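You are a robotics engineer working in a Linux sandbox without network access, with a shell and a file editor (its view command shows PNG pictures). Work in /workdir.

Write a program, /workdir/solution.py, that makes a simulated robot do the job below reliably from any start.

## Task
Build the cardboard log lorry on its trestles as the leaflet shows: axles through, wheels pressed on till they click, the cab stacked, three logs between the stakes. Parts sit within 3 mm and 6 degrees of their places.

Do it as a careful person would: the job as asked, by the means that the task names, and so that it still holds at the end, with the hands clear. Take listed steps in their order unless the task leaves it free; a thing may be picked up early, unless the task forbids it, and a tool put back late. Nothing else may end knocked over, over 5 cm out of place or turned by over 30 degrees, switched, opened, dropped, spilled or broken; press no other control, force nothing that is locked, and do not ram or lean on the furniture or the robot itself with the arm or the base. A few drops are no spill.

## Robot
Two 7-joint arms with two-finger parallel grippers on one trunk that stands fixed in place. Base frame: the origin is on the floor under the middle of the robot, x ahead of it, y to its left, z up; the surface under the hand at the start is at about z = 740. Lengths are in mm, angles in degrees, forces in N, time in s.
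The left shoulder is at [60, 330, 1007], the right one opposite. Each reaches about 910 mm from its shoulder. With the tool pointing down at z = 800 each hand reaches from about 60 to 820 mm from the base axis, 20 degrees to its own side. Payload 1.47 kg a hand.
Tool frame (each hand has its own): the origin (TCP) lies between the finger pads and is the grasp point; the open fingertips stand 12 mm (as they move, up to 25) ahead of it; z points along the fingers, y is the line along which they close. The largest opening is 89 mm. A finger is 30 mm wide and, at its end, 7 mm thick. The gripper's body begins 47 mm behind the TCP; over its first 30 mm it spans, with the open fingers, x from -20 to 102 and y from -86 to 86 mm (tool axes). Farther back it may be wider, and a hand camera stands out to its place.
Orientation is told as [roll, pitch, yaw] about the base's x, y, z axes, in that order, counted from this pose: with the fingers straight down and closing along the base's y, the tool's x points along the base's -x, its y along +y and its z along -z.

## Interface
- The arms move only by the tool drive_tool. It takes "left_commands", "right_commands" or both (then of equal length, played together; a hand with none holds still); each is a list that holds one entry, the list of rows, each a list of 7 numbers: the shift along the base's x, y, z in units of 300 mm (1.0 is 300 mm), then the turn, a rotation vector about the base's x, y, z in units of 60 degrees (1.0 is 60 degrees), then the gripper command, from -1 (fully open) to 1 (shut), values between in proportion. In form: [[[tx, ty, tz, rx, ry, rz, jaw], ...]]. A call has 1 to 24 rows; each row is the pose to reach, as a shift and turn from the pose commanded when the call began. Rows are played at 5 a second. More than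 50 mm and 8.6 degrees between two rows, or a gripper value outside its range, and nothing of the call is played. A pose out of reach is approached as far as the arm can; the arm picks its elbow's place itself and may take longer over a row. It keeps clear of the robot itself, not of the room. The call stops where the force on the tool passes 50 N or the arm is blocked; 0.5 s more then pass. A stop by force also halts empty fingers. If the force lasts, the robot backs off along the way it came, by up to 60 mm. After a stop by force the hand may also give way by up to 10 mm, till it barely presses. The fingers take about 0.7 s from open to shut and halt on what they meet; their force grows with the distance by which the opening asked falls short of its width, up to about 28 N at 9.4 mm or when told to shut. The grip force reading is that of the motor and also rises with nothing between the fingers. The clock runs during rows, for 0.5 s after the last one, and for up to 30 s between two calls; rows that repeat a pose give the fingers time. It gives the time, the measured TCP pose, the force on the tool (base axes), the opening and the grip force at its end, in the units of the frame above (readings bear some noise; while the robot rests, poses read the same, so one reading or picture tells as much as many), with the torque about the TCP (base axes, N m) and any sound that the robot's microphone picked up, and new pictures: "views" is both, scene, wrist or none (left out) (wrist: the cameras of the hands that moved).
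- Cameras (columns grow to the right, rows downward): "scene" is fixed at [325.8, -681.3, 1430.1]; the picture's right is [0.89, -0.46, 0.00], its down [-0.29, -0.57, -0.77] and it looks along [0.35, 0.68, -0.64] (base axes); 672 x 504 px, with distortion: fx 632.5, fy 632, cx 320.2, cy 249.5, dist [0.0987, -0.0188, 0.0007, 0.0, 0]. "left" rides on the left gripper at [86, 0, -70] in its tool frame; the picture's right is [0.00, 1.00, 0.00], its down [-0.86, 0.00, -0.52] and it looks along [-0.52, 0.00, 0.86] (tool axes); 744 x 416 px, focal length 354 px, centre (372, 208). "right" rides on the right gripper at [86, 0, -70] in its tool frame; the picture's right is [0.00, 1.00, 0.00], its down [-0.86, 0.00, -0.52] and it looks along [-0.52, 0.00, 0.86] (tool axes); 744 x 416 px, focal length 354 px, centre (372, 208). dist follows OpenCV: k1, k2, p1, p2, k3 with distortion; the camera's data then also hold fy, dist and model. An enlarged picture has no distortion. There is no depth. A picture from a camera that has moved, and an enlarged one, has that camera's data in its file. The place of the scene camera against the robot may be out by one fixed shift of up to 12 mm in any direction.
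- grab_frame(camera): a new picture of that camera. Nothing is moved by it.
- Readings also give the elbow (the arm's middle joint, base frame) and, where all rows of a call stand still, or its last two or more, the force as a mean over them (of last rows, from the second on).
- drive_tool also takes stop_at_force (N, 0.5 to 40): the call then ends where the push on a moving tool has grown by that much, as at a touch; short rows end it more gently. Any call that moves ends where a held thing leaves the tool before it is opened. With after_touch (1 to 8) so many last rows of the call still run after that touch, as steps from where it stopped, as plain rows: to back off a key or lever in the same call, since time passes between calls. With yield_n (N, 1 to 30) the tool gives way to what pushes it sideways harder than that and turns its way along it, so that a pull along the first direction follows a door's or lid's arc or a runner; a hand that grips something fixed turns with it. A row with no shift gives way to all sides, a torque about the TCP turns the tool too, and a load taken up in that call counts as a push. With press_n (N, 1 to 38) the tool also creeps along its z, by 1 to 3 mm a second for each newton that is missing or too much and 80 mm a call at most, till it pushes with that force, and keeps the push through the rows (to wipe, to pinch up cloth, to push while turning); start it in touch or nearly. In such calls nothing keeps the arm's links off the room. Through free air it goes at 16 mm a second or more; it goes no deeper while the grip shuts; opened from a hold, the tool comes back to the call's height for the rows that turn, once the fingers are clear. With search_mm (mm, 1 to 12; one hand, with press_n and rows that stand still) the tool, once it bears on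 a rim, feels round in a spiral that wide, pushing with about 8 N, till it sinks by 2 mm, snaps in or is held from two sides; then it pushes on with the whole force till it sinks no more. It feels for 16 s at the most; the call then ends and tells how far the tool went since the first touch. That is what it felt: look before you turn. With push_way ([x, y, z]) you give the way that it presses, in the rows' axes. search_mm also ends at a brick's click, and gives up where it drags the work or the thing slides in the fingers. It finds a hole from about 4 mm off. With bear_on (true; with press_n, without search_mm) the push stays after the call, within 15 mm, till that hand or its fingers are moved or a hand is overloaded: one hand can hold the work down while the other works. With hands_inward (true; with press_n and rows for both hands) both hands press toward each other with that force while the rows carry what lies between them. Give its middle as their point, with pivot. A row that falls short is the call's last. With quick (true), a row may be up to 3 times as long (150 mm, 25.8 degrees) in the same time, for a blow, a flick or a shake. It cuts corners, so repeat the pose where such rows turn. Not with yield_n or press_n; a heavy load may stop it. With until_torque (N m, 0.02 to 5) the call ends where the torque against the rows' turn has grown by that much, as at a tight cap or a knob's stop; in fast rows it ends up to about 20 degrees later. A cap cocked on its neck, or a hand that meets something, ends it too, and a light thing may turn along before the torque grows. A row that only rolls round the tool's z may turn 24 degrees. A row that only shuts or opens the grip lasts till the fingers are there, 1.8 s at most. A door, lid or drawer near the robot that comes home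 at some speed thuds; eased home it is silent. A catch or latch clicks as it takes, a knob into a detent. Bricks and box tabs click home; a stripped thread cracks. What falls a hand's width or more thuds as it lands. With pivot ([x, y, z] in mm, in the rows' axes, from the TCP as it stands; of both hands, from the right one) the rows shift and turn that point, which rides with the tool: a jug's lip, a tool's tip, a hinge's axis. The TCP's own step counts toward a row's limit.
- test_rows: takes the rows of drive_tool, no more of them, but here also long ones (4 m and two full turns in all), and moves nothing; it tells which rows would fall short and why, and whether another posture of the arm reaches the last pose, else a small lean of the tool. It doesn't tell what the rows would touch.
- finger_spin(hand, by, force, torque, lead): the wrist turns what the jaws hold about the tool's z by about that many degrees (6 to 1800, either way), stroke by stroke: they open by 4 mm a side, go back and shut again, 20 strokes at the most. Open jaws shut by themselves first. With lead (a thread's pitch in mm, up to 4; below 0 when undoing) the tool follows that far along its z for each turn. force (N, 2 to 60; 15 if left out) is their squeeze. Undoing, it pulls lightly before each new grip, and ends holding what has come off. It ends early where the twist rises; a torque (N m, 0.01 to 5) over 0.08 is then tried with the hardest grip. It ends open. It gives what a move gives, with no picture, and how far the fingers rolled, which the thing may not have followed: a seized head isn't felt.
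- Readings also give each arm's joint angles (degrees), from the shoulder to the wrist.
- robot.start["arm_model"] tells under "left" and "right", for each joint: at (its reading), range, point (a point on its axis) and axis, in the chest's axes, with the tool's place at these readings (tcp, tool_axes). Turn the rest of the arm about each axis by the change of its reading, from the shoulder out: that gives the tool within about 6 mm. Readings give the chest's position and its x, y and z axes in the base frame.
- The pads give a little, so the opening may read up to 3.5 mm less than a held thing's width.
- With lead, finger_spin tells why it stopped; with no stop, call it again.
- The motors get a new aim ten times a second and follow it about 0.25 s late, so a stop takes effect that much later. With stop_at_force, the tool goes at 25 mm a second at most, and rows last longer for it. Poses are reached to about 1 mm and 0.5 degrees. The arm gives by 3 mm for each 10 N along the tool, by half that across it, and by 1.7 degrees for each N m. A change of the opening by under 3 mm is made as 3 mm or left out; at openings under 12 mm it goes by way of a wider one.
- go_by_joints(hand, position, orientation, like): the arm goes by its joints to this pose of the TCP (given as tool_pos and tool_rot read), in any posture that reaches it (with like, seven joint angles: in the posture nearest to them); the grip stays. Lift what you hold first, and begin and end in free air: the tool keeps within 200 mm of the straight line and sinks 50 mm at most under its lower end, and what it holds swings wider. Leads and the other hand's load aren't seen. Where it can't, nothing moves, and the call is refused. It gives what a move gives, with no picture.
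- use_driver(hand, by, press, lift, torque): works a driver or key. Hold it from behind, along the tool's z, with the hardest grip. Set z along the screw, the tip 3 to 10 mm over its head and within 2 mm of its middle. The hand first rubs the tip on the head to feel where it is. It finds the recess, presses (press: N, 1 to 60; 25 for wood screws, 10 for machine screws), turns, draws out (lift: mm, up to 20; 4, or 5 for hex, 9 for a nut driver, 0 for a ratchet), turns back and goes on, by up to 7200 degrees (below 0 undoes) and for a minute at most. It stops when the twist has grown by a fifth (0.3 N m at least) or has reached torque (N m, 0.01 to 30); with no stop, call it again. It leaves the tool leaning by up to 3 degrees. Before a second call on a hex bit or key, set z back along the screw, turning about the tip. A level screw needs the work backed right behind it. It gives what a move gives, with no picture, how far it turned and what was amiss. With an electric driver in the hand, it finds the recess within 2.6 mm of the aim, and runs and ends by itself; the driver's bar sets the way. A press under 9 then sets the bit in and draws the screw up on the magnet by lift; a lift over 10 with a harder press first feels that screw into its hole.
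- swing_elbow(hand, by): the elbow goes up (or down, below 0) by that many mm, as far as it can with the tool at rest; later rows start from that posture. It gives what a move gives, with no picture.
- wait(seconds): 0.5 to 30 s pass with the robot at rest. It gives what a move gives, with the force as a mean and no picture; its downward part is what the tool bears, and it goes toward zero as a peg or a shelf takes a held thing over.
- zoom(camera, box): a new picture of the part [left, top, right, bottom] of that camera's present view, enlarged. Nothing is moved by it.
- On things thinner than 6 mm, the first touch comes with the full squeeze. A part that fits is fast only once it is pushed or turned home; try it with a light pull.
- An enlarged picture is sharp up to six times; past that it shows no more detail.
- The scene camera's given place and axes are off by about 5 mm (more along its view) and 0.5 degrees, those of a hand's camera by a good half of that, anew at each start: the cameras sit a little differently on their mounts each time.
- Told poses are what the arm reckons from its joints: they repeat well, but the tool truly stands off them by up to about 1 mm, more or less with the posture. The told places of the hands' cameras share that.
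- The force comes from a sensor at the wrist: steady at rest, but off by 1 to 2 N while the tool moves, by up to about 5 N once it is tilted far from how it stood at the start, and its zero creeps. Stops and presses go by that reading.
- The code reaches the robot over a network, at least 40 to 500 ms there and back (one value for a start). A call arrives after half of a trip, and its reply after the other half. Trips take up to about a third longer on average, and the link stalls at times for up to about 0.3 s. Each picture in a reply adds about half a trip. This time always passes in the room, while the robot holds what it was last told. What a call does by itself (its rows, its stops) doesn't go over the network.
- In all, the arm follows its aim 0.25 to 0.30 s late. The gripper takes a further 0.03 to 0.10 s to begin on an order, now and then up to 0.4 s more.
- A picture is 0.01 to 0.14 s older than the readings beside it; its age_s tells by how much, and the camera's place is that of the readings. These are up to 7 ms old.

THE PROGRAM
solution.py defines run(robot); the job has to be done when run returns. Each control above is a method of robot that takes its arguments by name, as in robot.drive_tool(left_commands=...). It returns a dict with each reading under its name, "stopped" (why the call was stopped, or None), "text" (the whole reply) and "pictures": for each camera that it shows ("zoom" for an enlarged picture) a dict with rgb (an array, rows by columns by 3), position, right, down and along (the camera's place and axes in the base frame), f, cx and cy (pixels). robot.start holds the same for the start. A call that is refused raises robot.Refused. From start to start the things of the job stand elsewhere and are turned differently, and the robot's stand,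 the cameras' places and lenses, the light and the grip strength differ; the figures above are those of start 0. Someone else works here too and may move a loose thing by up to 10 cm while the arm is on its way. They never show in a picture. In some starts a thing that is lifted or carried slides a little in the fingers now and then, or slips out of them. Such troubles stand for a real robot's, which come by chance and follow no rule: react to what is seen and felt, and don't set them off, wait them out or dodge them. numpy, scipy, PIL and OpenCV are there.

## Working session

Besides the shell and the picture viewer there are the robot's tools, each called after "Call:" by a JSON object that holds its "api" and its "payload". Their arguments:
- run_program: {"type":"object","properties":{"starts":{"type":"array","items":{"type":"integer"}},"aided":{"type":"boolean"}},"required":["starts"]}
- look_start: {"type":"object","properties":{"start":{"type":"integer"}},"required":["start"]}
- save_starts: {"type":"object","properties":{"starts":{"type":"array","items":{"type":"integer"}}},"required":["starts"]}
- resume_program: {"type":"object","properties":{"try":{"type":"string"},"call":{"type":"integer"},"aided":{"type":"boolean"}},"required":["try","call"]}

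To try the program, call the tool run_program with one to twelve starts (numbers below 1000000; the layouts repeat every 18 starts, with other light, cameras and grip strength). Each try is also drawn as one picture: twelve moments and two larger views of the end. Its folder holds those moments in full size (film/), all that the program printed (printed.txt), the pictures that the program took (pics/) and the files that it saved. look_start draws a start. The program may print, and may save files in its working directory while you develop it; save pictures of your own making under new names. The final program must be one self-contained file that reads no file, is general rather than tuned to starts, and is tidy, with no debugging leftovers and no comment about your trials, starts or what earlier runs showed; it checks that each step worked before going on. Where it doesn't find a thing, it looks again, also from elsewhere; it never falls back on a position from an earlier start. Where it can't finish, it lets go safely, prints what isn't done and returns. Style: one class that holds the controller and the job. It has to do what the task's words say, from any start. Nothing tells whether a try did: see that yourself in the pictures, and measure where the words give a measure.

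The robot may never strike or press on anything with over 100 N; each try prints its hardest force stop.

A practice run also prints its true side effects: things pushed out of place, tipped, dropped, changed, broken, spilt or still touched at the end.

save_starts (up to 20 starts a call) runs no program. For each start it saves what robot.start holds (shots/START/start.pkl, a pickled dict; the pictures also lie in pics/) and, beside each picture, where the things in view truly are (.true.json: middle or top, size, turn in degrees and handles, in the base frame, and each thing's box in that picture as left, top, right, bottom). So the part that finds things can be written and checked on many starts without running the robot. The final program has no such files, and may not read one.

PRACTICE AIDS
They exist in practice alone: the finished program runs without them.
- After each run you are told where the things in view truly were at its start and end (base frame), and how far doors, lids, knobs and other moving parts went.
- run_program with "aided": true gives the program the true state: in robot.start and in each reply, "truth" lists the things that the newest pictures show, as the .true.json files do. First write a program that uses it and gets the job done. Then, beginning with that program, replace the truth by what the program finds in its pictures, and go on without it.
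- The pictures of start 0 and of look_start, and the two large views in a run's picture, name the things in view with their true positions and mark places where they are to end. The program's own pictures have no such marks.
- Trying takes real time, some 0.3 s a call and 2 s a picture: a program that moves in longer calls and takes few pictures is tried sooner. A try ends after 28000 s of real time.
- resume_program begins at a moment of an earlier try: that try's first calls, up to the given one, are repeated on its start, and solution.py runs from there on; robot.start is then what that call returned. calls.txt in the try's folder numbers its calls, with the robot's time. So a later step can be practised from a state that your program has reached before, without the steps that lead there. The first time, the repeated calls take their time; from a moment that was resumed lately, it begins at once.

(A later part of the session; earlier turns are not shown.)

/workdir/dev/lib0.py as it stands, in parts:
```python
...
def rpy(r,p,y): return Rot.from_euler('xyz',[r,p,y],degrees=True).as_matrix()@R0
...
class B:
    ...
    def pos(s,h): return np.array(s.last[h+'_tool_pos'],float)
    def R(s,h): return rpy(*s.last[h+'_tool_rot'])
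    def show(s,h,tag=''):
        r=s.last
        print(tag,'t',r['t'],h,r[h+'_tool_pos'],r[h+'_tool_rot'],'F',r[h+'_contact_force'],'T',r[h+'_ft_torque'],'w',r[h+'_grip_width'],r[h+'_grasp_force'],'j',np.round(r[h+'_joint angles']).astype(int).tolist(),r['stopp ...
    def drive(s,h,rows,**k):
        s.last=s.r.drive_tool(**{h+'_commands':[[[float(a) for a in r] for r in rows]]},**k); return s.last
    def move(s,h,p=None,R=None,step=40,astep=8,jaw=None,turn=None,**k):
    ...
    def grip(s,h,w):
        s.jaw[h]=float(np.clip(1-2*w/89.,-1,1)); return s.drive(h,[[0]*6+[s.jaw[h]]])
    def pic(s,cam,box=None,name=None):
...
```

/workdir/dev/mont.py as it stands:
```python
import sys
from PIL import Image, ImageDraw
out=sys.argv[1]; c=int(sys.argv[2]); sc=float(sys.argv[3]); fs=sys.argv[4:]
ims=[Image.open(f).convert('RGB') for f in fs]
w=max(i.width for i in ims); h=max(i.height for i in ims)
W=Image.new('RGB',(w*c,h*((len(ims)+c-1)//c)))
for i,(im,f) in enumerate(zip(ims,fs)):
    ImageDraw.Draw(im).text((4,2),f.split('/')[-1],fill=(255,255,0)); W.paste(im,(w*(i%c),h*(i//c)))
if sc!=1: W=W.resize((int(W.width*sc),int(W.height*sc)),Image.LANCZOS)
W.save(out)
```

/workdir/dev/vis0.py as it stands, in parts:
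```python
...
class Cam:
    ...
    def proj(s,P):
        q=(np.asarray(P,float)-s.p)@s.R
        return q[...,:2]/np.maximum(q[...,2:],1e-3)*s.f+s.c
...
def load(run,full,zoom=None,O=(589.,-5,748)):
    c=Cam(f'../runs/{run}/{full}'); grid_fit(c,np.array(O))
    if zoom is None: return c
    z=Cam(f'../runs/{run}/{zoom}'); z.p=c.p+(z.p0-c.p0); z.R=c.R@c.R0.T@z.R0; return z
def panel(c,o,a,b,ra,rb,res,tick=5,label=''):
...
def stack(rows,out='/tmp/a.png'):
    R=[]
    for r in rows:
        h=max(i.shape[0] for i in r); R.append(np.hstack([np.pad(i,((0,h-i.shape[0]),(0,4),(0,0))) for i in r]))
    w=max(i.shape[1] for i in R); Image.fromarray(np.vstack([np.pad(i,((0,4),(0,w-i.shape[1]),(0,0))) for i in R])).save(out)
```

View /tmp/a.png

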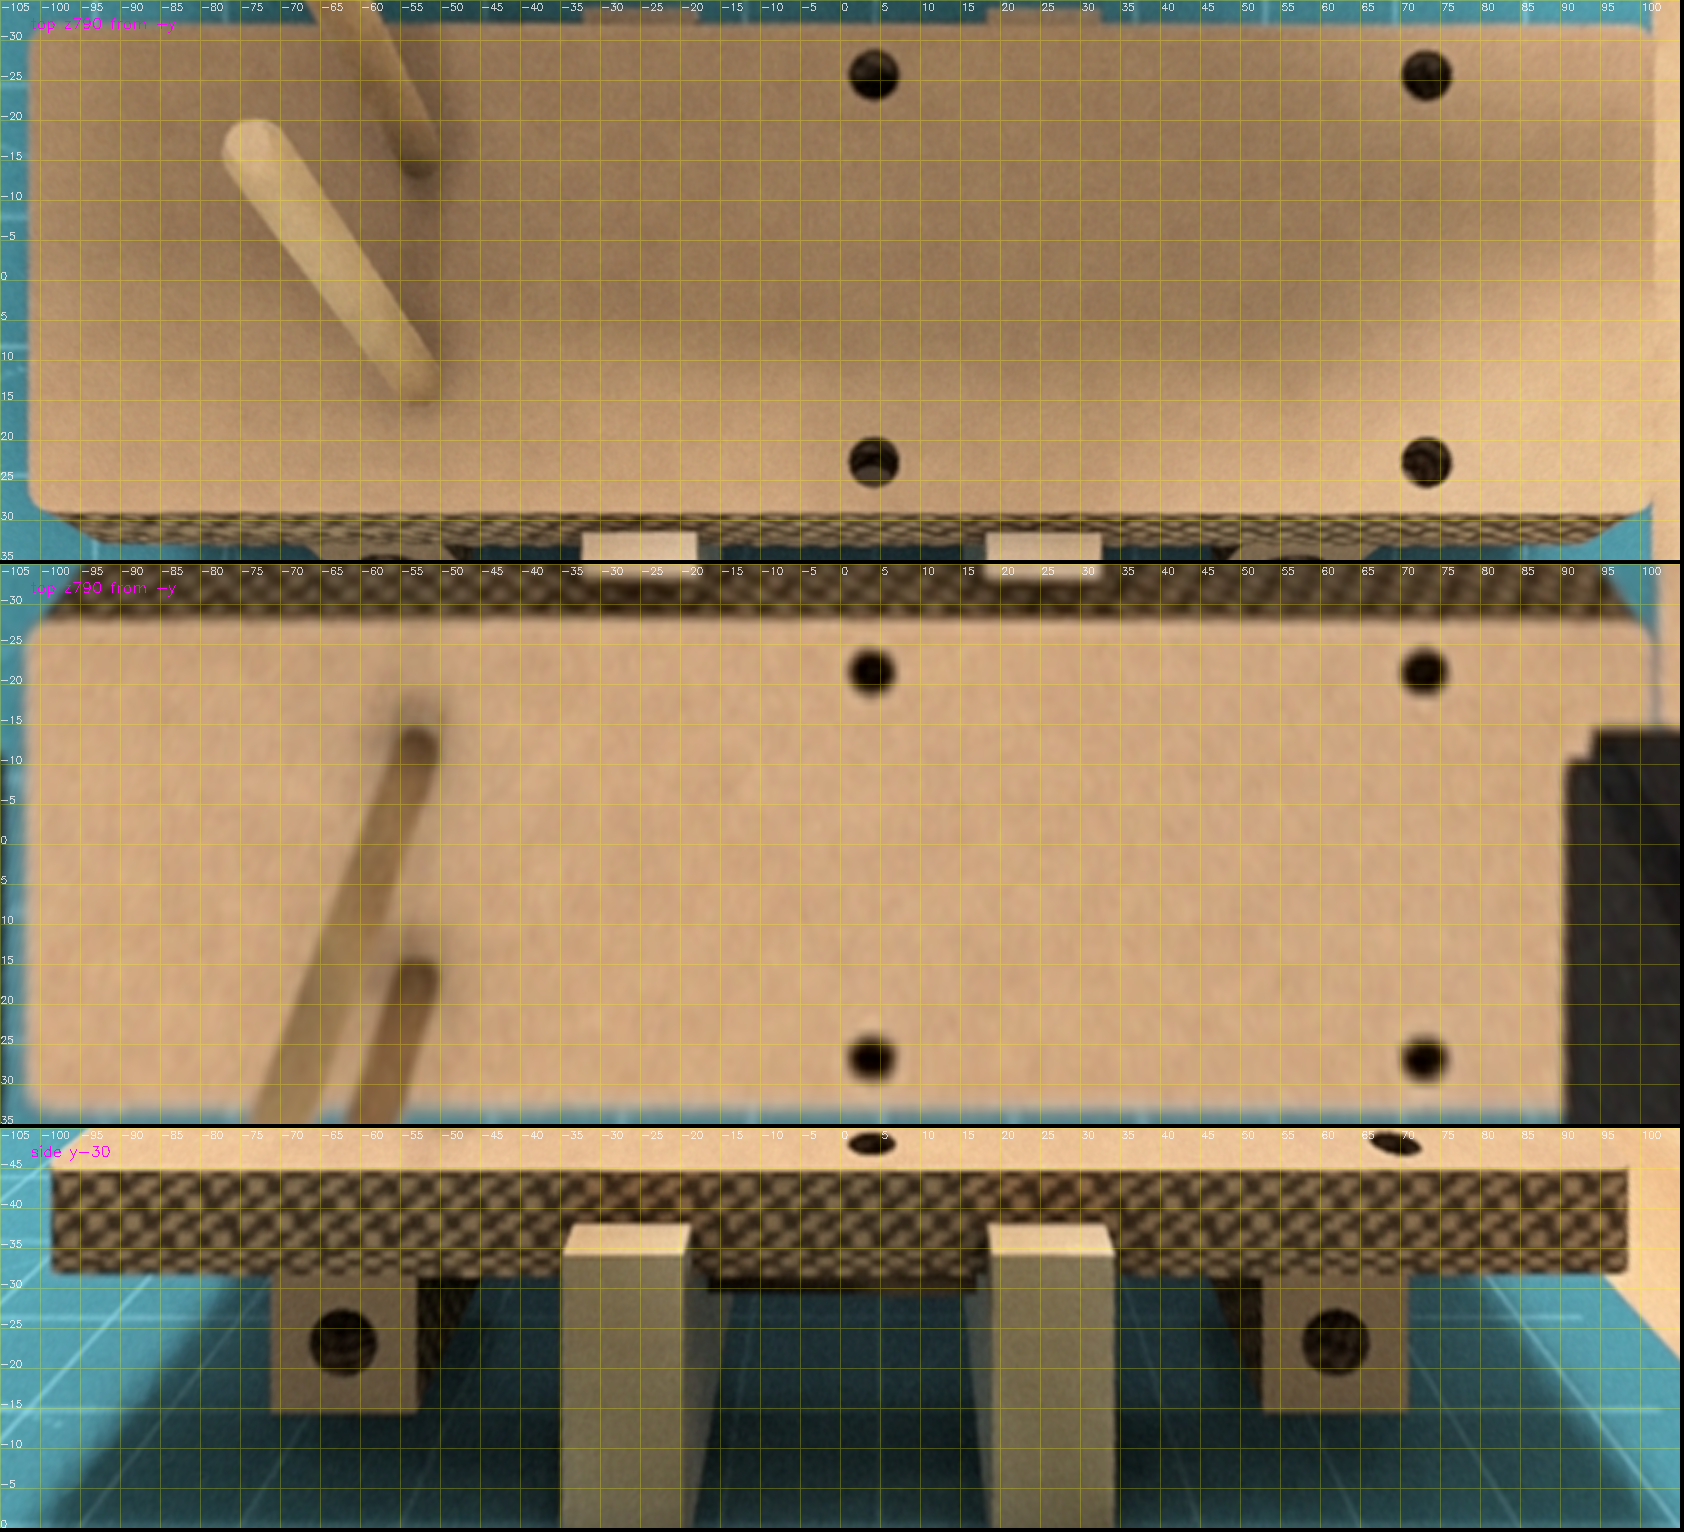

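```bash
cd /workdir/dev; cat >> vis0.py <<'E'
from scipy.ndimage import gaussian_filter1d
def unit(v): v=np.asarray(v,float); return v/np.linalg.norm(v,axis=-1,keepdims=True)
def ring(c,ax,r,n=24,a0=0,a1=360):
    ax=unit(ax); u=unit(np.cross(ax,[0,1,0] if abs(ax[1])<.7 else [0,0,1])); v=np.cross(ax,u)
    t=np.radians(np.linspace(a0,a1,n,endpoint=False))[:,None]; rad=np.cos(t)*u+np.sin(t)*v
    return np.array(c)+r*rad,np.cross(ax,rad)
def seg(a,b,n=12):
    a=np.array(a,float);b=np.array(b,float); t=np.linspace(0,1,n)[:,None]; return a+(b-a)*t,np.tile(unit(b-a),(n,1))
def flanks(a,b,r,eye,n=10):
    P,T=seg(a,b,n); w=eye-P[0]; w=w-T[0]*(w@T[0]); d=np.linalg.norm(w); w/=d; s=np.cross(T[0],w); k=r/d; m=np.sqrt(1-k*k)
    return np.vstack([P+r*(k*w+m*s),P+r*(k*w-m*s)]),np.vstack([T,T])
def cat(*L): return np.vstack([l[0] for l in L]),np.vstack([l[1] for l in L])
def edges(c,P,T,mm):
    uv=c.proj(P); t=unit(c.proj(P+T*.1)-uv); n=t[:,::-1]*[1,-1]
    ppm=c.f/np.median(((P-c.p)@c.R)[:,2]); rng=max(2.5,mm*ppm); s=np.arange(-np.ceil(rng)-4,np.ceil(rng)+4.1,.5)
    im=c.rgb.astype(np.float32); pr=0
    for k in(-1.5,0,1.5):
        q=(uv[:,None]+n[:,None]*s[None,:,None]+t[:,None]*k).astype(np.float32); pr=pr+cv2.remap(im,q[...,0],q[...,1],cv2.INTER_LINEAR,borderMode=cv2.BORDER_REPLICATE)/3
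    g=np.linalg.norm(gaussian_filter1d(pr,2,axis=1,order=1,mode='nearest'),axis=2)*2
    w=g*np.exp(-.5*(s/rng)**2); w[:,:8]=0; w[:,-8:]=0
    pk=np.zeros_like(w,bool); pk[:,1:-1]=(g[:,1:-1]>=g[:,:-2])&(g[:,1:-1]>=g[:,2:])
    k=np.clip((w*pk).argmax(1),1,len(s)-2); i=np.arange(len(k)); a,b,d=g[i,k-1],g[i,k],g[i,k+1]
    o=s[k]+.25*(a-d)/np.minimum(a-2*b+d,-1e-9)
    H,W=im.shape[:2]; ok=(b>3)&pk[i,k]&(uv[:,0]>3)&(uv[:,0]<W-4)&(uv[:,1]>3)&(uv[:,1]<H-4)
    return uv+n*o[:,None],n,ok,ppm
def measure(views,model,par,free,ranges=(2,1,.5,.4),show=None):
    par=dict(par)
    for mm in ranges:
        obs=[edges(c,*model(par,c),mm) for c in views]
        def res(x):
            p=dict(par,**dict(zip(free,x)))
            return np.concatenate([(((c.proj(model(p,c)[0])-uv)*n).sum(1)/ppm)[ok] for c,(uv,n,ok,ppm) in zip(views,obs)]+[0.003*(x-x0)])
        x0=np.array([par[k] for k in free],float)
        sol=least_squares(res,x0,loss='cauchy',f_scale=mm*.2); par.update(zip(free,sol.x))
    print({k:round(float(par[k]),2) for k in free},'mad %.3f'%np.median(abs(res(sol.x))),len(sol.fun))
    if show:
        ims=[]
        for c in views:
            im=c.rgb.copy()
            for u in c.proj(model(par,c)[0]): cv2.circle(im,(int(round(u[0])),int(round(u[1]))),1,(0,255,0),-1)
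            ims.append(im)
        stack([ims[i:i+2] for i in range(0,len(ims),2)],show)
    return par
E
cat > meas.py <<'E'
from vis0 import *
A='003_start4';Bb='004_start4'
X=[1,0,0];Y=[0,1,0];Z=[0,0,1]
top=[load(A,'a0','a0z'),load(A,'a1','a1z'),load(A,'a3'),load(A,'a2'),load(Bb,'l4')]
def deck(p,c):
    o=np.array([614+p['x'],-5+p['y'],748+p['z']])
    L=[ring(o+[x,y*p['hy'],0],Z,p['r']) for x in(p['h1'],p['h2']) for y in(-1,1)]
    L+=[seg(o+[-90,s*p['w'],0],o+[90,s*p['w'],0],30) for s in(-1,1)]+[seg(o+[s*p['l'],-24,0],o+[s*p['l'],24,0],16) for s in(-1,1)]
    return cat(*L)
p=dict(x=-.5,y=0,z=44.6,hy=24,h1=4,h2=72,r=3.1,w=30,l=100); p=measure(top,deck,p,list(p))
def dow(p,c):
    L=[flanks([614+p['x'],-5+p['y']+s*p['s'],798],[614+p['x'],-5+p['y']+s*p['s'],839],p['r'],c.p) for s in(-1,1)]
    return cat(*L)
q=dict(x=-52.5,y=0,s=14,r=3); measure(top,dow,q,list(q))
def bore(p,c):
    s=np.sign(c.p[1]+5); y=-5+s*p['w']
    L=[]
    for k in(-1,1):
        o=np.array([614+p['x']+k*p['d'],y,748+p['z']]); L+=[ring(o,Y,p['r']),seg(o+[-7,0,-p['b']],o+[7,0,-p['b']])]+[seg(o+[j*p['h'],0,-7],o+[j*p['h'],0,5],6) for j in(-1,1)]
    return cat(*L)
q=dict(x=-.6,w=30,d=62,z=23.3,r=4.2,b=9,h=9); measure([load(A,'a4','a4z'),load(A,'a4','a4f'),load(A,'a4','a4r'),load(Bb,'l6','l6z'),load(A,'a1','a1z')],bore,q,list(q))
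def block(cx,cy):
    def m(p,c):
        o=np.array([cx+p['x'],cy+p['y'],748+p['z']]); R=Rot.from_euler('z',p['a'],degrees=True).as_matrix(); l,w=p['l'],p['w']
        L=[ring([p['hx'],s*p['hy'],0],Z,p['r']) for s in(-1,1)]+[seg([-l+4,s*w,0],[l-4,s*w,0]) for s in(-1,1)]+[seg([s*l,-w+4,0],[s*l,w-4,0]) for s in(-1,1)]
        P,T=cat(*L); return P@R.T+o,T@R.T
    return m
print('roof');q=dict(x=-.5,y=0,z=17,a=0,l=22,w=28,hx=0,hy=14,r=3.2); measure([load(Bb,'r1','r1roof'),load(Bb,'r2','r2roof'),load(Bb,'r7','r7roof')],block(519,-275),q,list(q))
print('win');q=dict(x=-.5,y=0,z=20,a=0,l=20,w=26,hx=0,hy=14,r=3.2); measure([load(Bb,'r1','r1win'),load(Bb,'r4','r4win'),load(Bb,'r5','r5win'),load(Bb,'r7','r7win')],block(589,-275),q,list(q))
print('bon');q=dict(x=-.5,y=0,z=22,a=199,l=34,w=28,hx=14,hy=14,r=3.2); measure([load(Bb,'r1','r1bon'),load(Bb,'r9','r9bon')],block(738,-233),q,list(q),ranges=(3,2,1,.5,.4))
def axle(p,c):
    o=np.array([609+p['x'],0,748+p['z']])
    return cat(flanks(o+[0,170,0],o+[0,222,0],p['r'],c.p,20),flanks(o+[0,152,0],o+[0,163,0],p['t'],c.p),ring(o+[0,p['f'],0],Y,p['h'],40))
print('axle');q=dict(x=-.5,z=21.5,r=4,t=2.5,f=227,h=10); measure([load(Bb,'l1','l1ax'),load(Bb,'l2','l2ax'),load(Bb,'l3','l3ax')],axle,q,list(q))
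def wheel(p,c):
    o=np.array([609+p['x'],-173+p['y'],748+p['z']])
    return cat(ring(o,Y,p['r'],40),ring(o,Y,p['h'],40))
print('wheel');q=dict(x=-.5,y=0,z=21.5,r=2.6,h=10.5); measure([load(Bb,'r8','r8wh'),load(Bb,'r7')],wheel,q,list(q))
def stakes(p,c):
    return cat(*[flanks([515+p['x']+i*p['s'],-152+p['y']+j*p['s'],765],[515+p['x']+i*p['s'],-152+p['y']+j*p['s'],793],p['r'],c.p) for i in(-1,1) for j in(-1,1)])
print('stakes');q=dict(x=-.5,y=0,s=22,r=3); measure([load(Bb,'r3','r3st'),load(Bb,'r8','r8st')],stakes,q,list(q))
X=np.array(X);Y=np.array(Y);nZ=[0,0,-1]
stack([[panel(load(Bb,'l1','l1ax'),[608.4,197,769.5],Y,X,(-52,52),(-25,25),.125,label='axle'),panel(load(Bb,'l1','l1tip'),[608.4,197,769.5],Y,X,(-52,-25),(-8,8),.04,1,label='tip')],
 [panel(load(Bb,'r8','r8wh'),[608.4,-173,748],X,nZ,(-27,27),(-48,2),.1,label='wheel'),panel(load(Bb,'r8','r8st'),[536.4,-174,748],X,nZ,(-10,10),(-55,2),.1,2,label='stake'),panel(load(Bb,'l6','l6z'),[561.4,9,748],X,nZ,(-10,10),(-100,-40),.1,2,label='dowel'),panel(load(A,'a1','a1z'),[561.4,9,748],X,nZ,(-10,10),(-100,-40),.1,2,label='dowel'),panel(load(Bb,'r2','r2roof'),[496.4,-275,748],Y,nZ,(-32,32),(-22,5),.1,2,label='roof')]])
E
python3 meas.py
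```

```text
{'x': 0.05, 'y': 0.0, 'z': 45.0, 'hy': 23.77, 'h1': 4.02, 'h2': 72.06, 'r': 2.97, 'w': 30.09, 'l': 99.97} mad 0.115 874
{'x': -51.78, 'y': -0.0, 's': 13.98, 'r': 3.06} mad 0.097 198
{'x': -0.06, 'w': 29.98, 'd': 62.01, 'z': 23.18, 'r': 4.19, 'b': 8.73, 'h': 9.17} mad 0.080 391
roof
{'x': -0.09, 'y': 0.06, 'z': 17.1, 'a': 0.03, 'l': 22.09, 'w': 28.07, 'hx': 0.02, 'hy': 13.99, 'r': 3.23} mad 0.036 297
win
{'x': 0.04, 'y': -0.01, 'z': 20.3, 'a': 0.01, 'l': 20.03, 'w': 26.03, 'hx': 0.01, 'hy': 13.99, 'r': 3.3} mad 0.051 393
bon
{'x': -0.11, 'y': -0.15, 'z': 22.68, 'a': 199.34, 'l': 33.9, 'w': 27.95, 'hx': 11.89, 'hy': 13.97, 'r': 3.26} mad 0.027 201
axle
{'x': -0.17, 'z': 22.02, 'r': 4.06, 't': 2.55, 'f': 227.34, 'h': 11.03} mad 0.062 288
wheel
{'x': 0.02, 'y': 0.55, 'z': 21.44, 'r': 2.08, 'h': 11.27} mad 0.055 159
stakes
{'x': -0.26, 'y': 0.14, 's': 21.88, 'r': 2.94} mad 0.079 164
```

View /tmp/a.png

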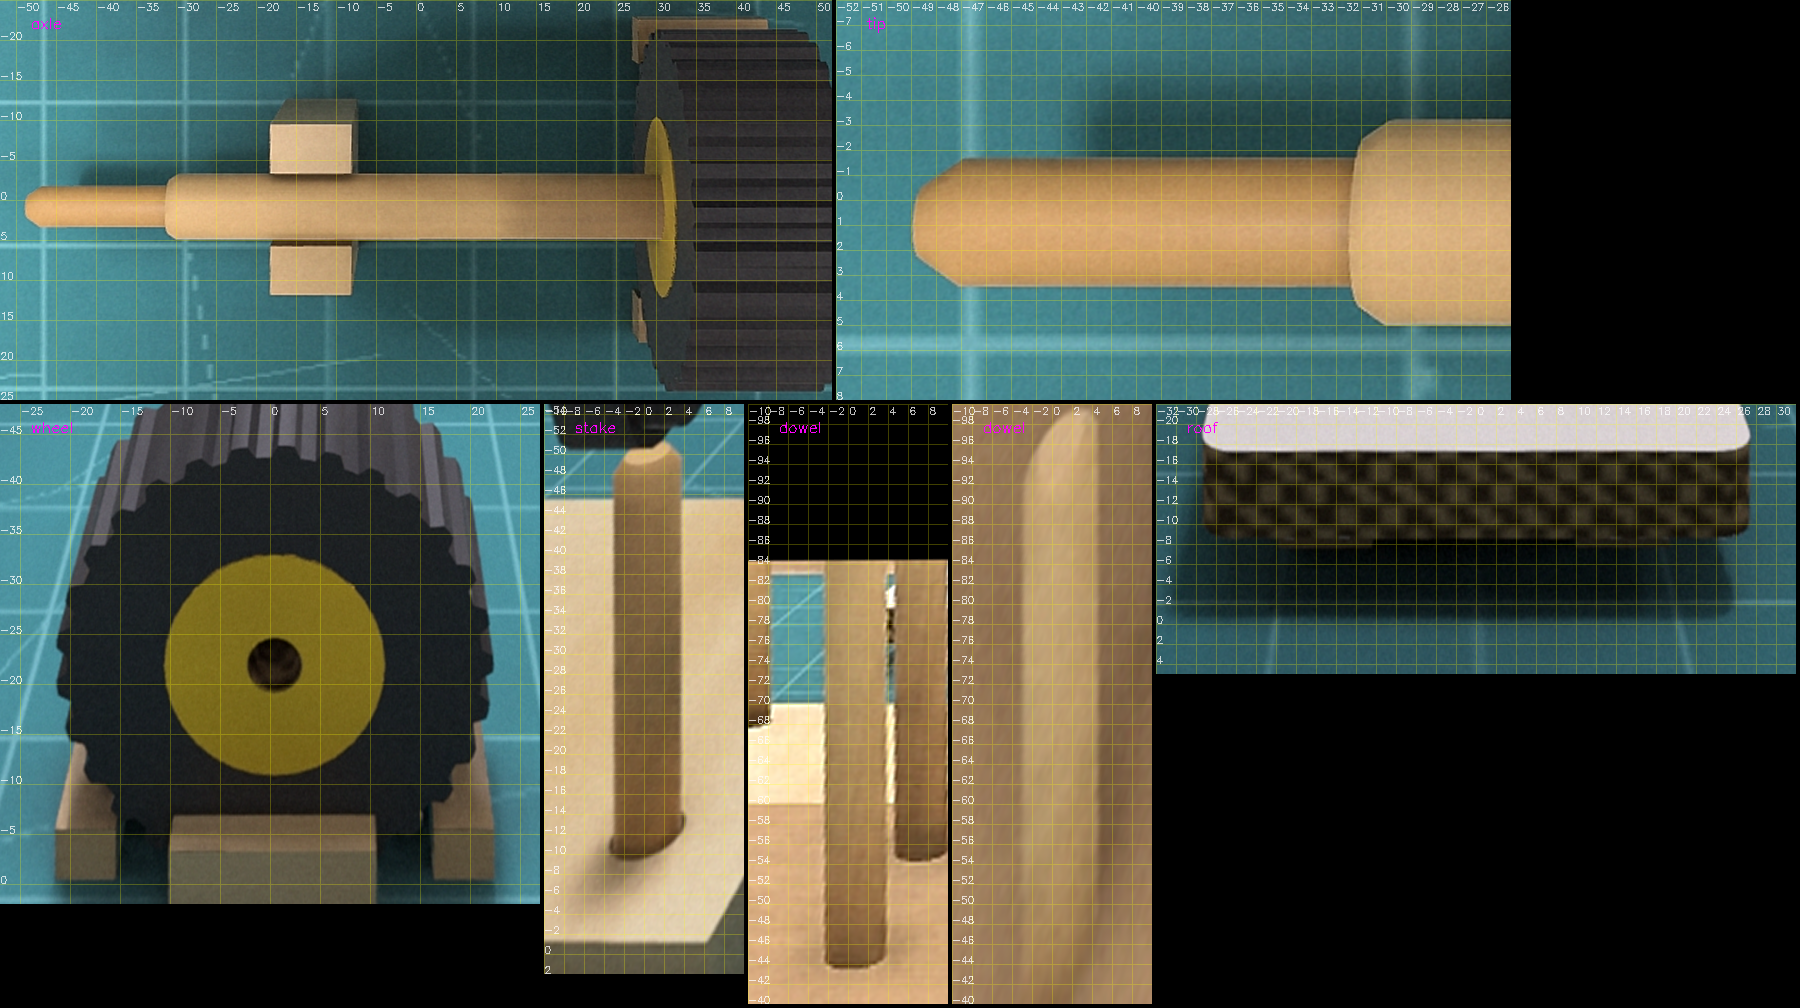

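```bash
cd /workdir/dev; python3 - <<'E'
import cv2,numpy as np
from PIL import Image
im=np.array(Image.open('../runs/002_start0/leaf_d.png').convert('RGB'))
src=np.float32([[874.5-672,793.5-506],[854.5-672,832-506],[960.5-672,825-506],[924.5-672,890.5-506],[1060.5-672,882.5-506],[1022-672,950-506]])
dst=np.float32([[-52,-14],[-52,14],[4,-23.8],[4,23.8],[72,-23.8],[72,23.8]])
H,_=cv2.findHomography(src,(dst+[115,60])*6)
o=cv2.warpPerspective(im,H,(1380,720),flags=cv2.INTER_CUBIC)
for k in range(-110,111,10):
    cv2.line(o,((k+115)*6,0),((k+115)*6,20),(255,0,0)); cv2.putText(o,str(k),((k+115)*6-8,32),0,.4,(255,0,0))
    cv2.line(o,((k+115)*6,350),((k+115)*6,370),(255,255,0))
Image.fromarray(o).save('/tmp/a.png')
E
cat > e3.py <<'E'
def run(robot):
    b=B(robot); h='right'
    b.move('left',[430,330,1000])
    b.move(h,[600,-60,900]); 
    cmd=np.array([600.,-60,900])
    def st(d,rows=1,tag=''):
        nonlocal cmd
        d=np.array(d,float); cmd=cmd+d
        b.drive(h,[[*(d*(i+1)/rows/300),0,0,0,-1] for i in range(rows)])
        print(tag,'cmd',cmd.round(2),'err',(b.pos(h)-cmd).round(2),b.last[h+'_tool_rot'])
    st([0,0,0])
    for i in range(6): st([0,0,-1])
    for i in range(8): st([0.3,0,0])
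    for i in range(8): st([0,0.3,0])
    for i in range(4): st([0,0,-2])
    for i in range(4): st([0.3,0,-2])
    for i in range(4): st([0,-0.3,-2])
    for i in range(4): st([0,2,0])
    for i in range(4): st([0,-2,0])
    st([0,0,20],2);st([0,0,-20],2);st([0,0,20],2);st([0,0,-20],8)
    print('dither')
    for k in range(3):
        rows=[[*(np.array([1,1,1.])*a*(-1)**i/300),0,0,0,-1] for i,a in enumerate([2,1.6,1.2,.9,.6,.3,0])]
        b.drive(h,rows); print('err',(b.pos(h)-cmd).round(2),b.last[h+'_tool_rot'])
        st([3,-2,5])
    for w in (60,50,43,20,10,6,3,0,8,12,89):
        b.grip(h,w); print(w,b.last['t'],b.last[h+'_grip_width'],b.last[h+'_grasp_force'],b.last[h+'_tool_pos']); b.pic(h,name=f'g{w}')
    b.grip(h,43); b.pic('scene',name='s0')
    b.move('left',[560,100,880],rpy(0,0,0)); b.pic('left',name='lv0')
    b.move('left',[480,60,860],rpy(0,0,0));b.show('left')
E
cat lib0.py e3.py > ../solution.py
```

```text
(no output)
```

View /tmp/a.png

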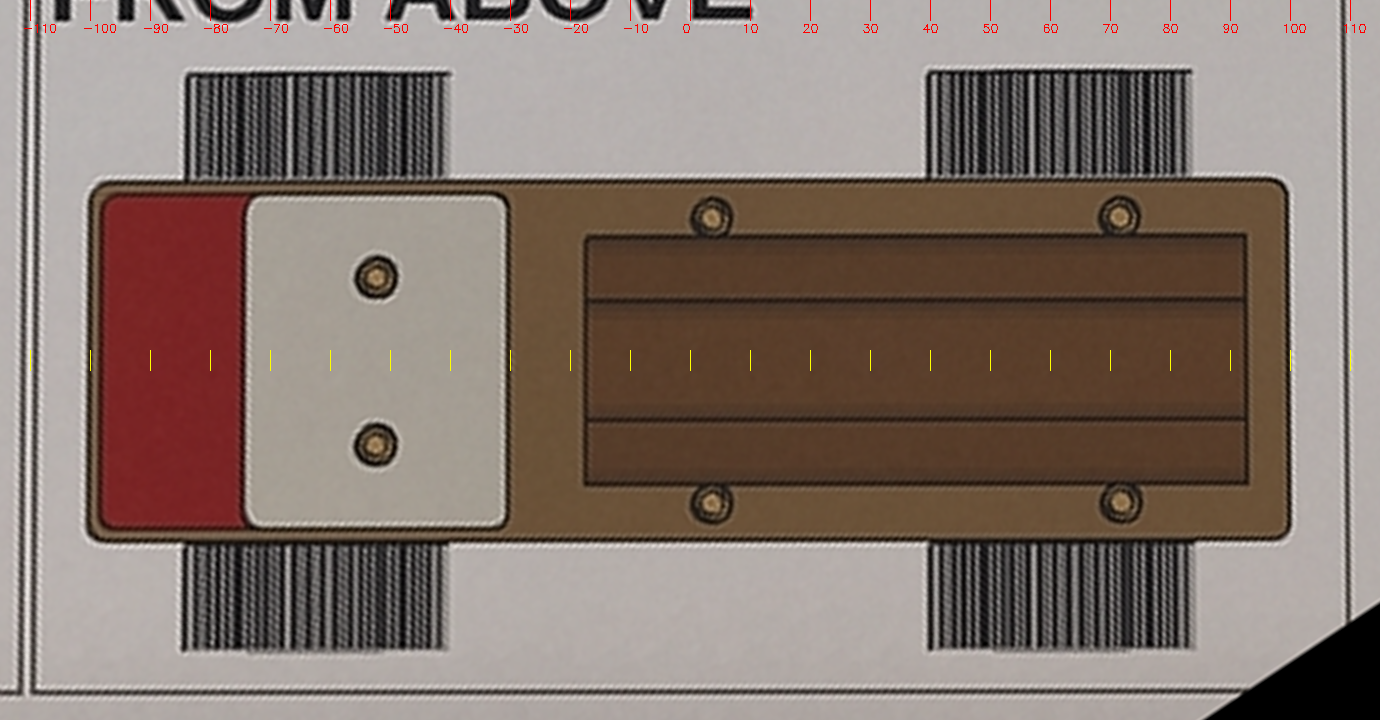

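Call:
{"api": "run_program", "payload": {"starts": [4]}}

```text
start 4: the program ran to its end; ended at 80 s after 82 calls; force stops 0; side effects: none; picture: runs/005_start4/film.png
truly, at the start (base frame, mm): wheel axle middle [609.0, 197.0, 770.0], turned -94.0 degrees; wheel axle middle [684.0, 197.0, 770.0], turned -94.0 degrees; bonnet middle [738.0, -233.0, 759.0], turned 109.0 degrees; window block middle [589.0, -275.0, 758.0], turned -90.0 degrees; cab roof middle [519.0, -275.0, 760.0], turned -90.0 degrees; stake middle [537.0, -130.0, 773.0], turned -90.0 degrees; stake middle [537.0, -174.0, 773.0], turned -90.0 degrees; stake middle [493.0, -130.0, 773.0], turned -90.0 degrees; stake middle [493.0, -174.0, 773.0], turned -90.0 degrees; log middle [517.0, 295.0, 761.0], turned -90.0 degrees; log middle [517.0, 230.0, 761.0], turned -90.0 degrees; log middle [517.0, 165.0, 761.0], turned -90.0 degrees; wheel middle [609.0, -164.0, 770.0], turned 150.0 degrees; wheel middle [684.0, -164.0, 770.0], turned 150.0 degrees; lorry chassis middle [614.0, -5.0, 803.0], turned -90.0 degrees; lorry board middle [589.0, -5.0, 763.0], turned -90.0 degrees
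truly, at the end (base frame, mm): wheel axle middle [609.0, 197.0, 770.0], turned -94.0 degrees; wheel axle middle [684.0, 197.0, 770.0], turned -94.0 degrees; bonnet middle [738.0, -233.0, 759.0], turned 109.0 degrees; window block middle [589.0, -275.0, 758.0], turned -90.0 degrees; cab roof middle [519.0, -275.0, 760.0], turned -90.0 degrees; stake middle [537.0, -130.0, 773.0], turned -90.0 degrees; stake middle [537.0, -174.0, 773.0], turned -90.0 degrees; log middle [517.0, 295.0, 761.0], turned -90.0 degrees; log middle [517.0, 230.0, 761.0], turned -90.0 degrees; log middle [517.0, 165.0, 761.0], turned -90.0 degrees; wheel middle [609.0, -164.0, 770.0], turned 150.0 degrees; wheel middle [684.0, -164.0, 770.0], turned 150.0 degrees; lorry chassis middle [614.0, -5.0, 803.0], turned -90.0 degrees; lorry board middle [589.0, -5.0, 763.0], turned -90.0 degrees; leaflet middle [945.0, 68.0, 873.0], turned -110.0 degrees
 cmd [602.4 -57.9 894. ] err [-0.2 -0.7 -0.2] [0.1, 0.0, -0.2]
 cmd [602.4 -57.6 894. ] err [0.  0.3 0. ] [0.1, 0.0, -0.3]
 cmd [602.4 -57.6 892. ] err [-0.5 -0.2 -0.3] [0.1, 0.0, -0.2]
 cmd [602.4 -57.6 890. ] err [-0.4 -0.2 -0.1] [0.1, 0.0, -0.2]
 cmd [602.4 -57.6 888. ] err [-0.5  0.   0.2] [0.1, 0.0, -0.2]
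 cmd [602.4 -57.6 886. ] err [-0.5 -0.2 -0.4] [0.1, 0.1, -0.2]
 cmd [602.7 -57.6 884. ] err [-0.9 -0.3  0.5] [0.1, 0.0, -0.2]
 cmd [603.  -57.6 882. ] err [-0.3  0.2  0.4] [0.1, 0.0, -0.2]
 cmd [603.3 -57.6 880. ] err [-0.6  0.   0.2] [0.1, 0.0, -0.2]
 cmd [603.6 -57.6 878. ] err [-0.3 -0.6  0.1] [0.1, 0.0, -0.2]
 cmd [603.6 -57.9 876. ] err [-0.3 -0.4  0.1] [0.1, 0.0, -0.2]
 cmd [603.6 -58.2 874. ] err [-0.4 -0.3  0. ] [0.1, 0.0, -0.2]
 cmd [603.6 -58.5 872. ] err [-0.4  0.2 -0.1] [0.1, 0.0, -0.2]
 cmd [603.6 -58.8 870. ] err [-0.4  0.3 -0.1] [0.1, 0.0, -0.2]
 cmd [603.6 -56.8 870. ] err [-0.1 -0.4 -0.1] [0.1, 0.0, -0.2]
 cmd [603.6 -54.8 870. ] err [-0.2 -0.2 -0.1] [0.1, 0.0, -0.2]
 cmd [603.6 -52.8 870. ] err [-0.2  0.3  0. ] [0.1, 0.0, -0.2]
 cmd [603.6 -50.8 870. ] err [ 0.2 -0.4  0.2] [0.1, 0.0, -0.3]
 cmd [603.6 -52.8 870. ] err [0.  0.  0.1] [0.1, 0.0, -0.2]
 cmd [603.6 -54.8 870. ] err [ 0.  -0.1  0.2] [0.1, 0.0, -0.2]
 cmd [603.6 -56.8 870. ] err [ 0.1 -0.3  0.2] [0.1, 0.0, -0.2]
 cmd [603.6 -58.8 870. ] err [-0.3  0.3  0.2] [0.1, 0.0, -0.2]
 cmd [603.6 -58.8 890. ] err [ 0.1 -0.2  0.2] [0.1, 0.0, -0.3]
 cmd [603.6 -58.8 870. ] err [-0.4 -0.4  0.4] [0.1, 0.1, -0.3]
 cmd [603.6 -58.8 890. ] err [-0.6 -0.5  0.1] [0.1, 0.0, -0.3]
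 cmd [603.6 -58.8 870. ] err [-0.1  0.3  0.2] [0.1, 0.0, -0.3]
dither
err [-0.6 -0.1  0.2] [0.1, 0.0, -0.2]
 cmd [606.6 -60.8 875. ] err [-0.3  0.2  0.4] [0.1, 0.0, -0.2]
err [-0.6  0.   0.2] [0.1, 0.0, -0.2]
 cmd [609.6 -62.8 880. ] err [ 0.2  0.1 -0.5] [0.1, 0.0, -0.3]
err [-0.5 -0.3  0.1] [0.1, 0.0, -0.2]
 cmd [612.6 -64.8 885. ] err [-0.4  0.   0.1] [0.1, 0.1, -0.2]
60 57.0 60.0 0.0 [612.3, -64.9, 885.3]
50 58.4 49.9 0.0 [612.3, -64.9, 885.3]
43 59.9 42.8 0.1 [612.3, -64.9, 885.4]
20 61.3 19.9 0.0 [612.3, -64.9, 885.3]
10 62.8 10.0 0.0 [612.3, -64.9, 885.3]
6 64.5 5.2 0.0 [612.3, -64.9, 885.3]
3 66.3 2.4 0.1 [612.3, -64.9, 885.3]
0 68.1 0.0 23.4 [612.3, -64.9, 885.3]
8 69.6 7.9 0.1 [612.3, -64.9, 885.3]
12 70.8 12.0 0.1 [612.3, -64.9, 885.3]
89 72.7 88.8 0.1 [612.2, -64.9, 885.3]
 t 80.3 left [480.1, 58.9, 859.6] [0.0, 0.0, 0.0] F [0.1, -0.1, 0.3] T [0.01, 0.01, 0.01] w 88.8 0.1 j [45, 14, -13, 119, 4, 48, -150]
```

```bash
cd /workdir; cat runs/005_start4/printed.txt
```

```text
 cmd [600. -60. 900.] err [-0.5 -0.5 -0.2] [0.1, 0.0, -0.2]
 cmd [600. -60. 899.] err [-0.5 -0.5 -0.1] [0.1, 0.0, -0.2]
 cmd [600. -60. 898.] err [-0.4  0.1 -0.1] [0.1, 0.0, -0.2]
 cmd [600. -60. 897.] err [-0.3 -0.5 -0.2] [0.1, 0.0, -0.2]
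 cmd [600. -60. 896.] err [-0.5 -0.4 -0.3] [0.1, 0.0, -0.2]
 cmd [600. -60. 895.] err [-0.1 -0.6  0. ] [0.1, 0.0, -0.2]
 cmd [600. -60. 894.] err [-0.4 -0.3 -0.3] [0.1, 0.0, -0.2]
 cmd [600.3 -60.  894. ] err [-0.7 -0.3 -0.3] [0.1, 0.0, -0.2]
 cmd [600.6 -60.  894. ] err [ 0.1  0.1 -0.3] [0.1, 0.0, -0.2]
 cmd [600.9 -60.  894. ] err [-0.2  0.1 -0.2] [0.1, 0.0, -0.2]
 cmd [601.2 -60.  894. ] err [-0.5  0.1 -0.2] [0.1, 0.0, -0.2]
 cmd [601.5 -60.  894. ] err [-0.8  0.1 -0.2] [0.1, 0.0, -0.2]
 cmd [601.8 -60.  894. ] err [ 0.1 -0.3 -0.3] [0.1, 0.0, -0.2]
 cmd [602.1 -60.  894. ] err [-0.6  0.1 -0.1] [0.1, 0.0, -0.2]
 cmd [602.4 -60.  894. ] err [-0.9  0.1 -0.2] [0.1, 0.0, -0.2]
 cmd [602.4 -59.7 894. ] err [-0.9 -0.2 -0.2] [0.1, 0.0, -0.2]
 cmd [602.4 -59.4 894. ] err [0.2 0.  0.1] [0.1, 0.0, -0.2]
 cmd [602.4 -59.1 894. ] err [ 0.2 -0.3  0.1] [0.1, 0.0, -0.2]
 cmd [602.4 -58.8 894. ] err [-0.3  0.3 -0.2] [0.1, 0.0, -0.2]
 cmd [602.4 -58.5 894. ] err [-0.2 -0.1 -0.1] [0.1, 0.0, -0.2]
 cmd [602.4 -58.2 894. ] err [-0.2 -0.4 -0.2] [0.1, 0.0, -0.2]
 cmd [602.4 -57.9 894. ] err [-0.2 -0.7 -0.2] [0.1, 0.0, -0.2]
 cmd [602.4 -57.6 894. ] err [0.  0.3 0. ] [0.1, 0.0, -0.3]
 cmd [602.4 -57.6 892. ] err [-0.5 -0.2 -0.3] [0.1, 0.0, -0.2]
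 cmd [602.4 -57.6 890. ] err [-0.4 -0.2 -0.1] [0.1, 0.0, -0.2]
 cmd [602.4 -57.6 888. ] err [-0.5  0.   0.2] [0.1, 0.0, -0.2]
 cmd [602.4 -57.6 886. ] err [-0.5 -0.2 -0.4] [0.1, 0.1, -0.2]
 cmd [602.7 -57.6 884. ] err [-0.9 -0.3  0.5] [0.1, 0.0, -0.2]
 cmd [603.  -57.6 882. ] err [-0.3  0.2  0.4] [0.1, 0.0, -0.2]
 cmd [603.3 -57.6 880. ] err [-0.6  0.   0.2] [0.1, 0.0, -0.2]
 cmd [603.6 -57.6 878. ] err [-0.3 -0.6  0.1] [0.1, 0.0, -0.2]
 cmd [603.6 -57.9 876. ] err [-0.3 -0.4  0.1] [0.1, 0.0, -0.2]
 cmd [603.6 -58.2 874. ] err [-0.4 -0.3  0. ] [0.1, 0.0, -0.2]
 cmd [603.6 -58.5 872. ] err [-0.4  0.2 -0.1] [0.1, 0.0, -0.2]
 cmd [603.6 -58.8 870. ] err [-0.4  0.3 -0.1] [0.1, 0.0, -0.2]
 cmd [603.6 -56.8 870. ] err [-0.1 -0.4 -0.1] [0.1, 0.0, -0.2]
 cmd [603.6 -54.8 870. ] err [-0.2 -0.2 -0.1] [0.1, 0.0, -0.2]
 cmd [603.6 -52.8 870. ] err [-0.2  0.3  0. ] [0.1, 0.0, -0.2]
 cmd [603.6 -50.8 870. ] err [ 0.2 -0.4  0.2] [0.1, 0.0, -0.3]
 cmd [603.6 -52.8 870. ] err [0.  0.  0.1] [0.1, 0.0, -0.2]
 cmd [603.6 -54.8 870. ] err [ 0.  -0.1  0.2] [0.1, 0.0, -0.2]
 cmd [603.6 -56.8 870. ] err [ 0.1 -0.3  0.2] [0.1, 0.0, -0.2]
 cmd [603.6 -58.8 870. ] err [-0.3  0.3  0.2] [0.1, 0.0, -0.2]
 cmd [603.6 -58.8 890. ] err [ 0.1 -0.2  0.2] [0.1, 0.0, -0.3]
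 cmd [603.6 -58.8 870. ] err [-0.4 -0.4  0.4] [0.1, 0.1, -0.3]
 cmd [603.6 -58.8 890. ] err [-0.6 -0.5  0.1] [0.1, 0.0, -0.3]
 cmd [603.6 -58.8 870. ] err [-0.1  0.3  0.2] [0.1, 0.0, -0.3]
dither
err [-0.6 -0.1  0.2] [0.1, 0.0, -0.2]
 cmd [606.6 -60.8 875. ] err [-0.3  0.2  0.4] [0.1, 0.0, -0.2]
err [-0.6  0.   0.2] [0.1, 0.0, -0.2]
 cmd [609.6 -62.8 880. ] err [ 0.2  0.1 -0.5] [0.1, 0.0, -0.3]
err [-0.5 -0.3  0.1] [0.1, 0.0, -0.2]
 cmd [612.6 -64.8 885. ] err [-0.4  0.   0.1] [0.1, 0.1, -0.2]
60 57.0 60.0 0.0 [612.3, -64.9, 885.3]
50 58.4 49.9 0.0 [612.3, -64.9, 885.3]
43 59.9 42.8 0.1 [612.3, -64.9, 885.4]
20 61.3 19.9 0.0 [612.3, -64.9, 885.3]
10 62.8 10.0 0.0 [612.3, -64.9, 885.3]
6 64.5 5.2 0.0 [612.3, -64.9, 885.3]
3 66.3 2.4 0.1 [612.3, -64.9, 885.3]
0 68.1 0.0 23.4 [612.3, -64.9, 885.3]
8 69.6 7.9 0.1 [612.3, -64.9, 885.3]
12 70.8 12.0 0.1 [612.3, -64.9, 885.3]
89 72.7 88.8 0.1 [612.2, -64.9, 885.3]
 t 80.3 left [480.1, 58.9, 859.6] [0.0, 0.0, 0.0] F [0.1, -0.1, 0.3] T [0.01, 0.01, 0.01] w 88.8 0.1 j [45, 14, -13, 119, 4, 48, -150] 
```

```bash
cd /workdir/runs/005_start4; python3 ../../dev/mont.py /tmp/a.png 2 1 g89.png g43.png g20.png g6.png lv0.png s0.png
```

```text
(no output)
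```

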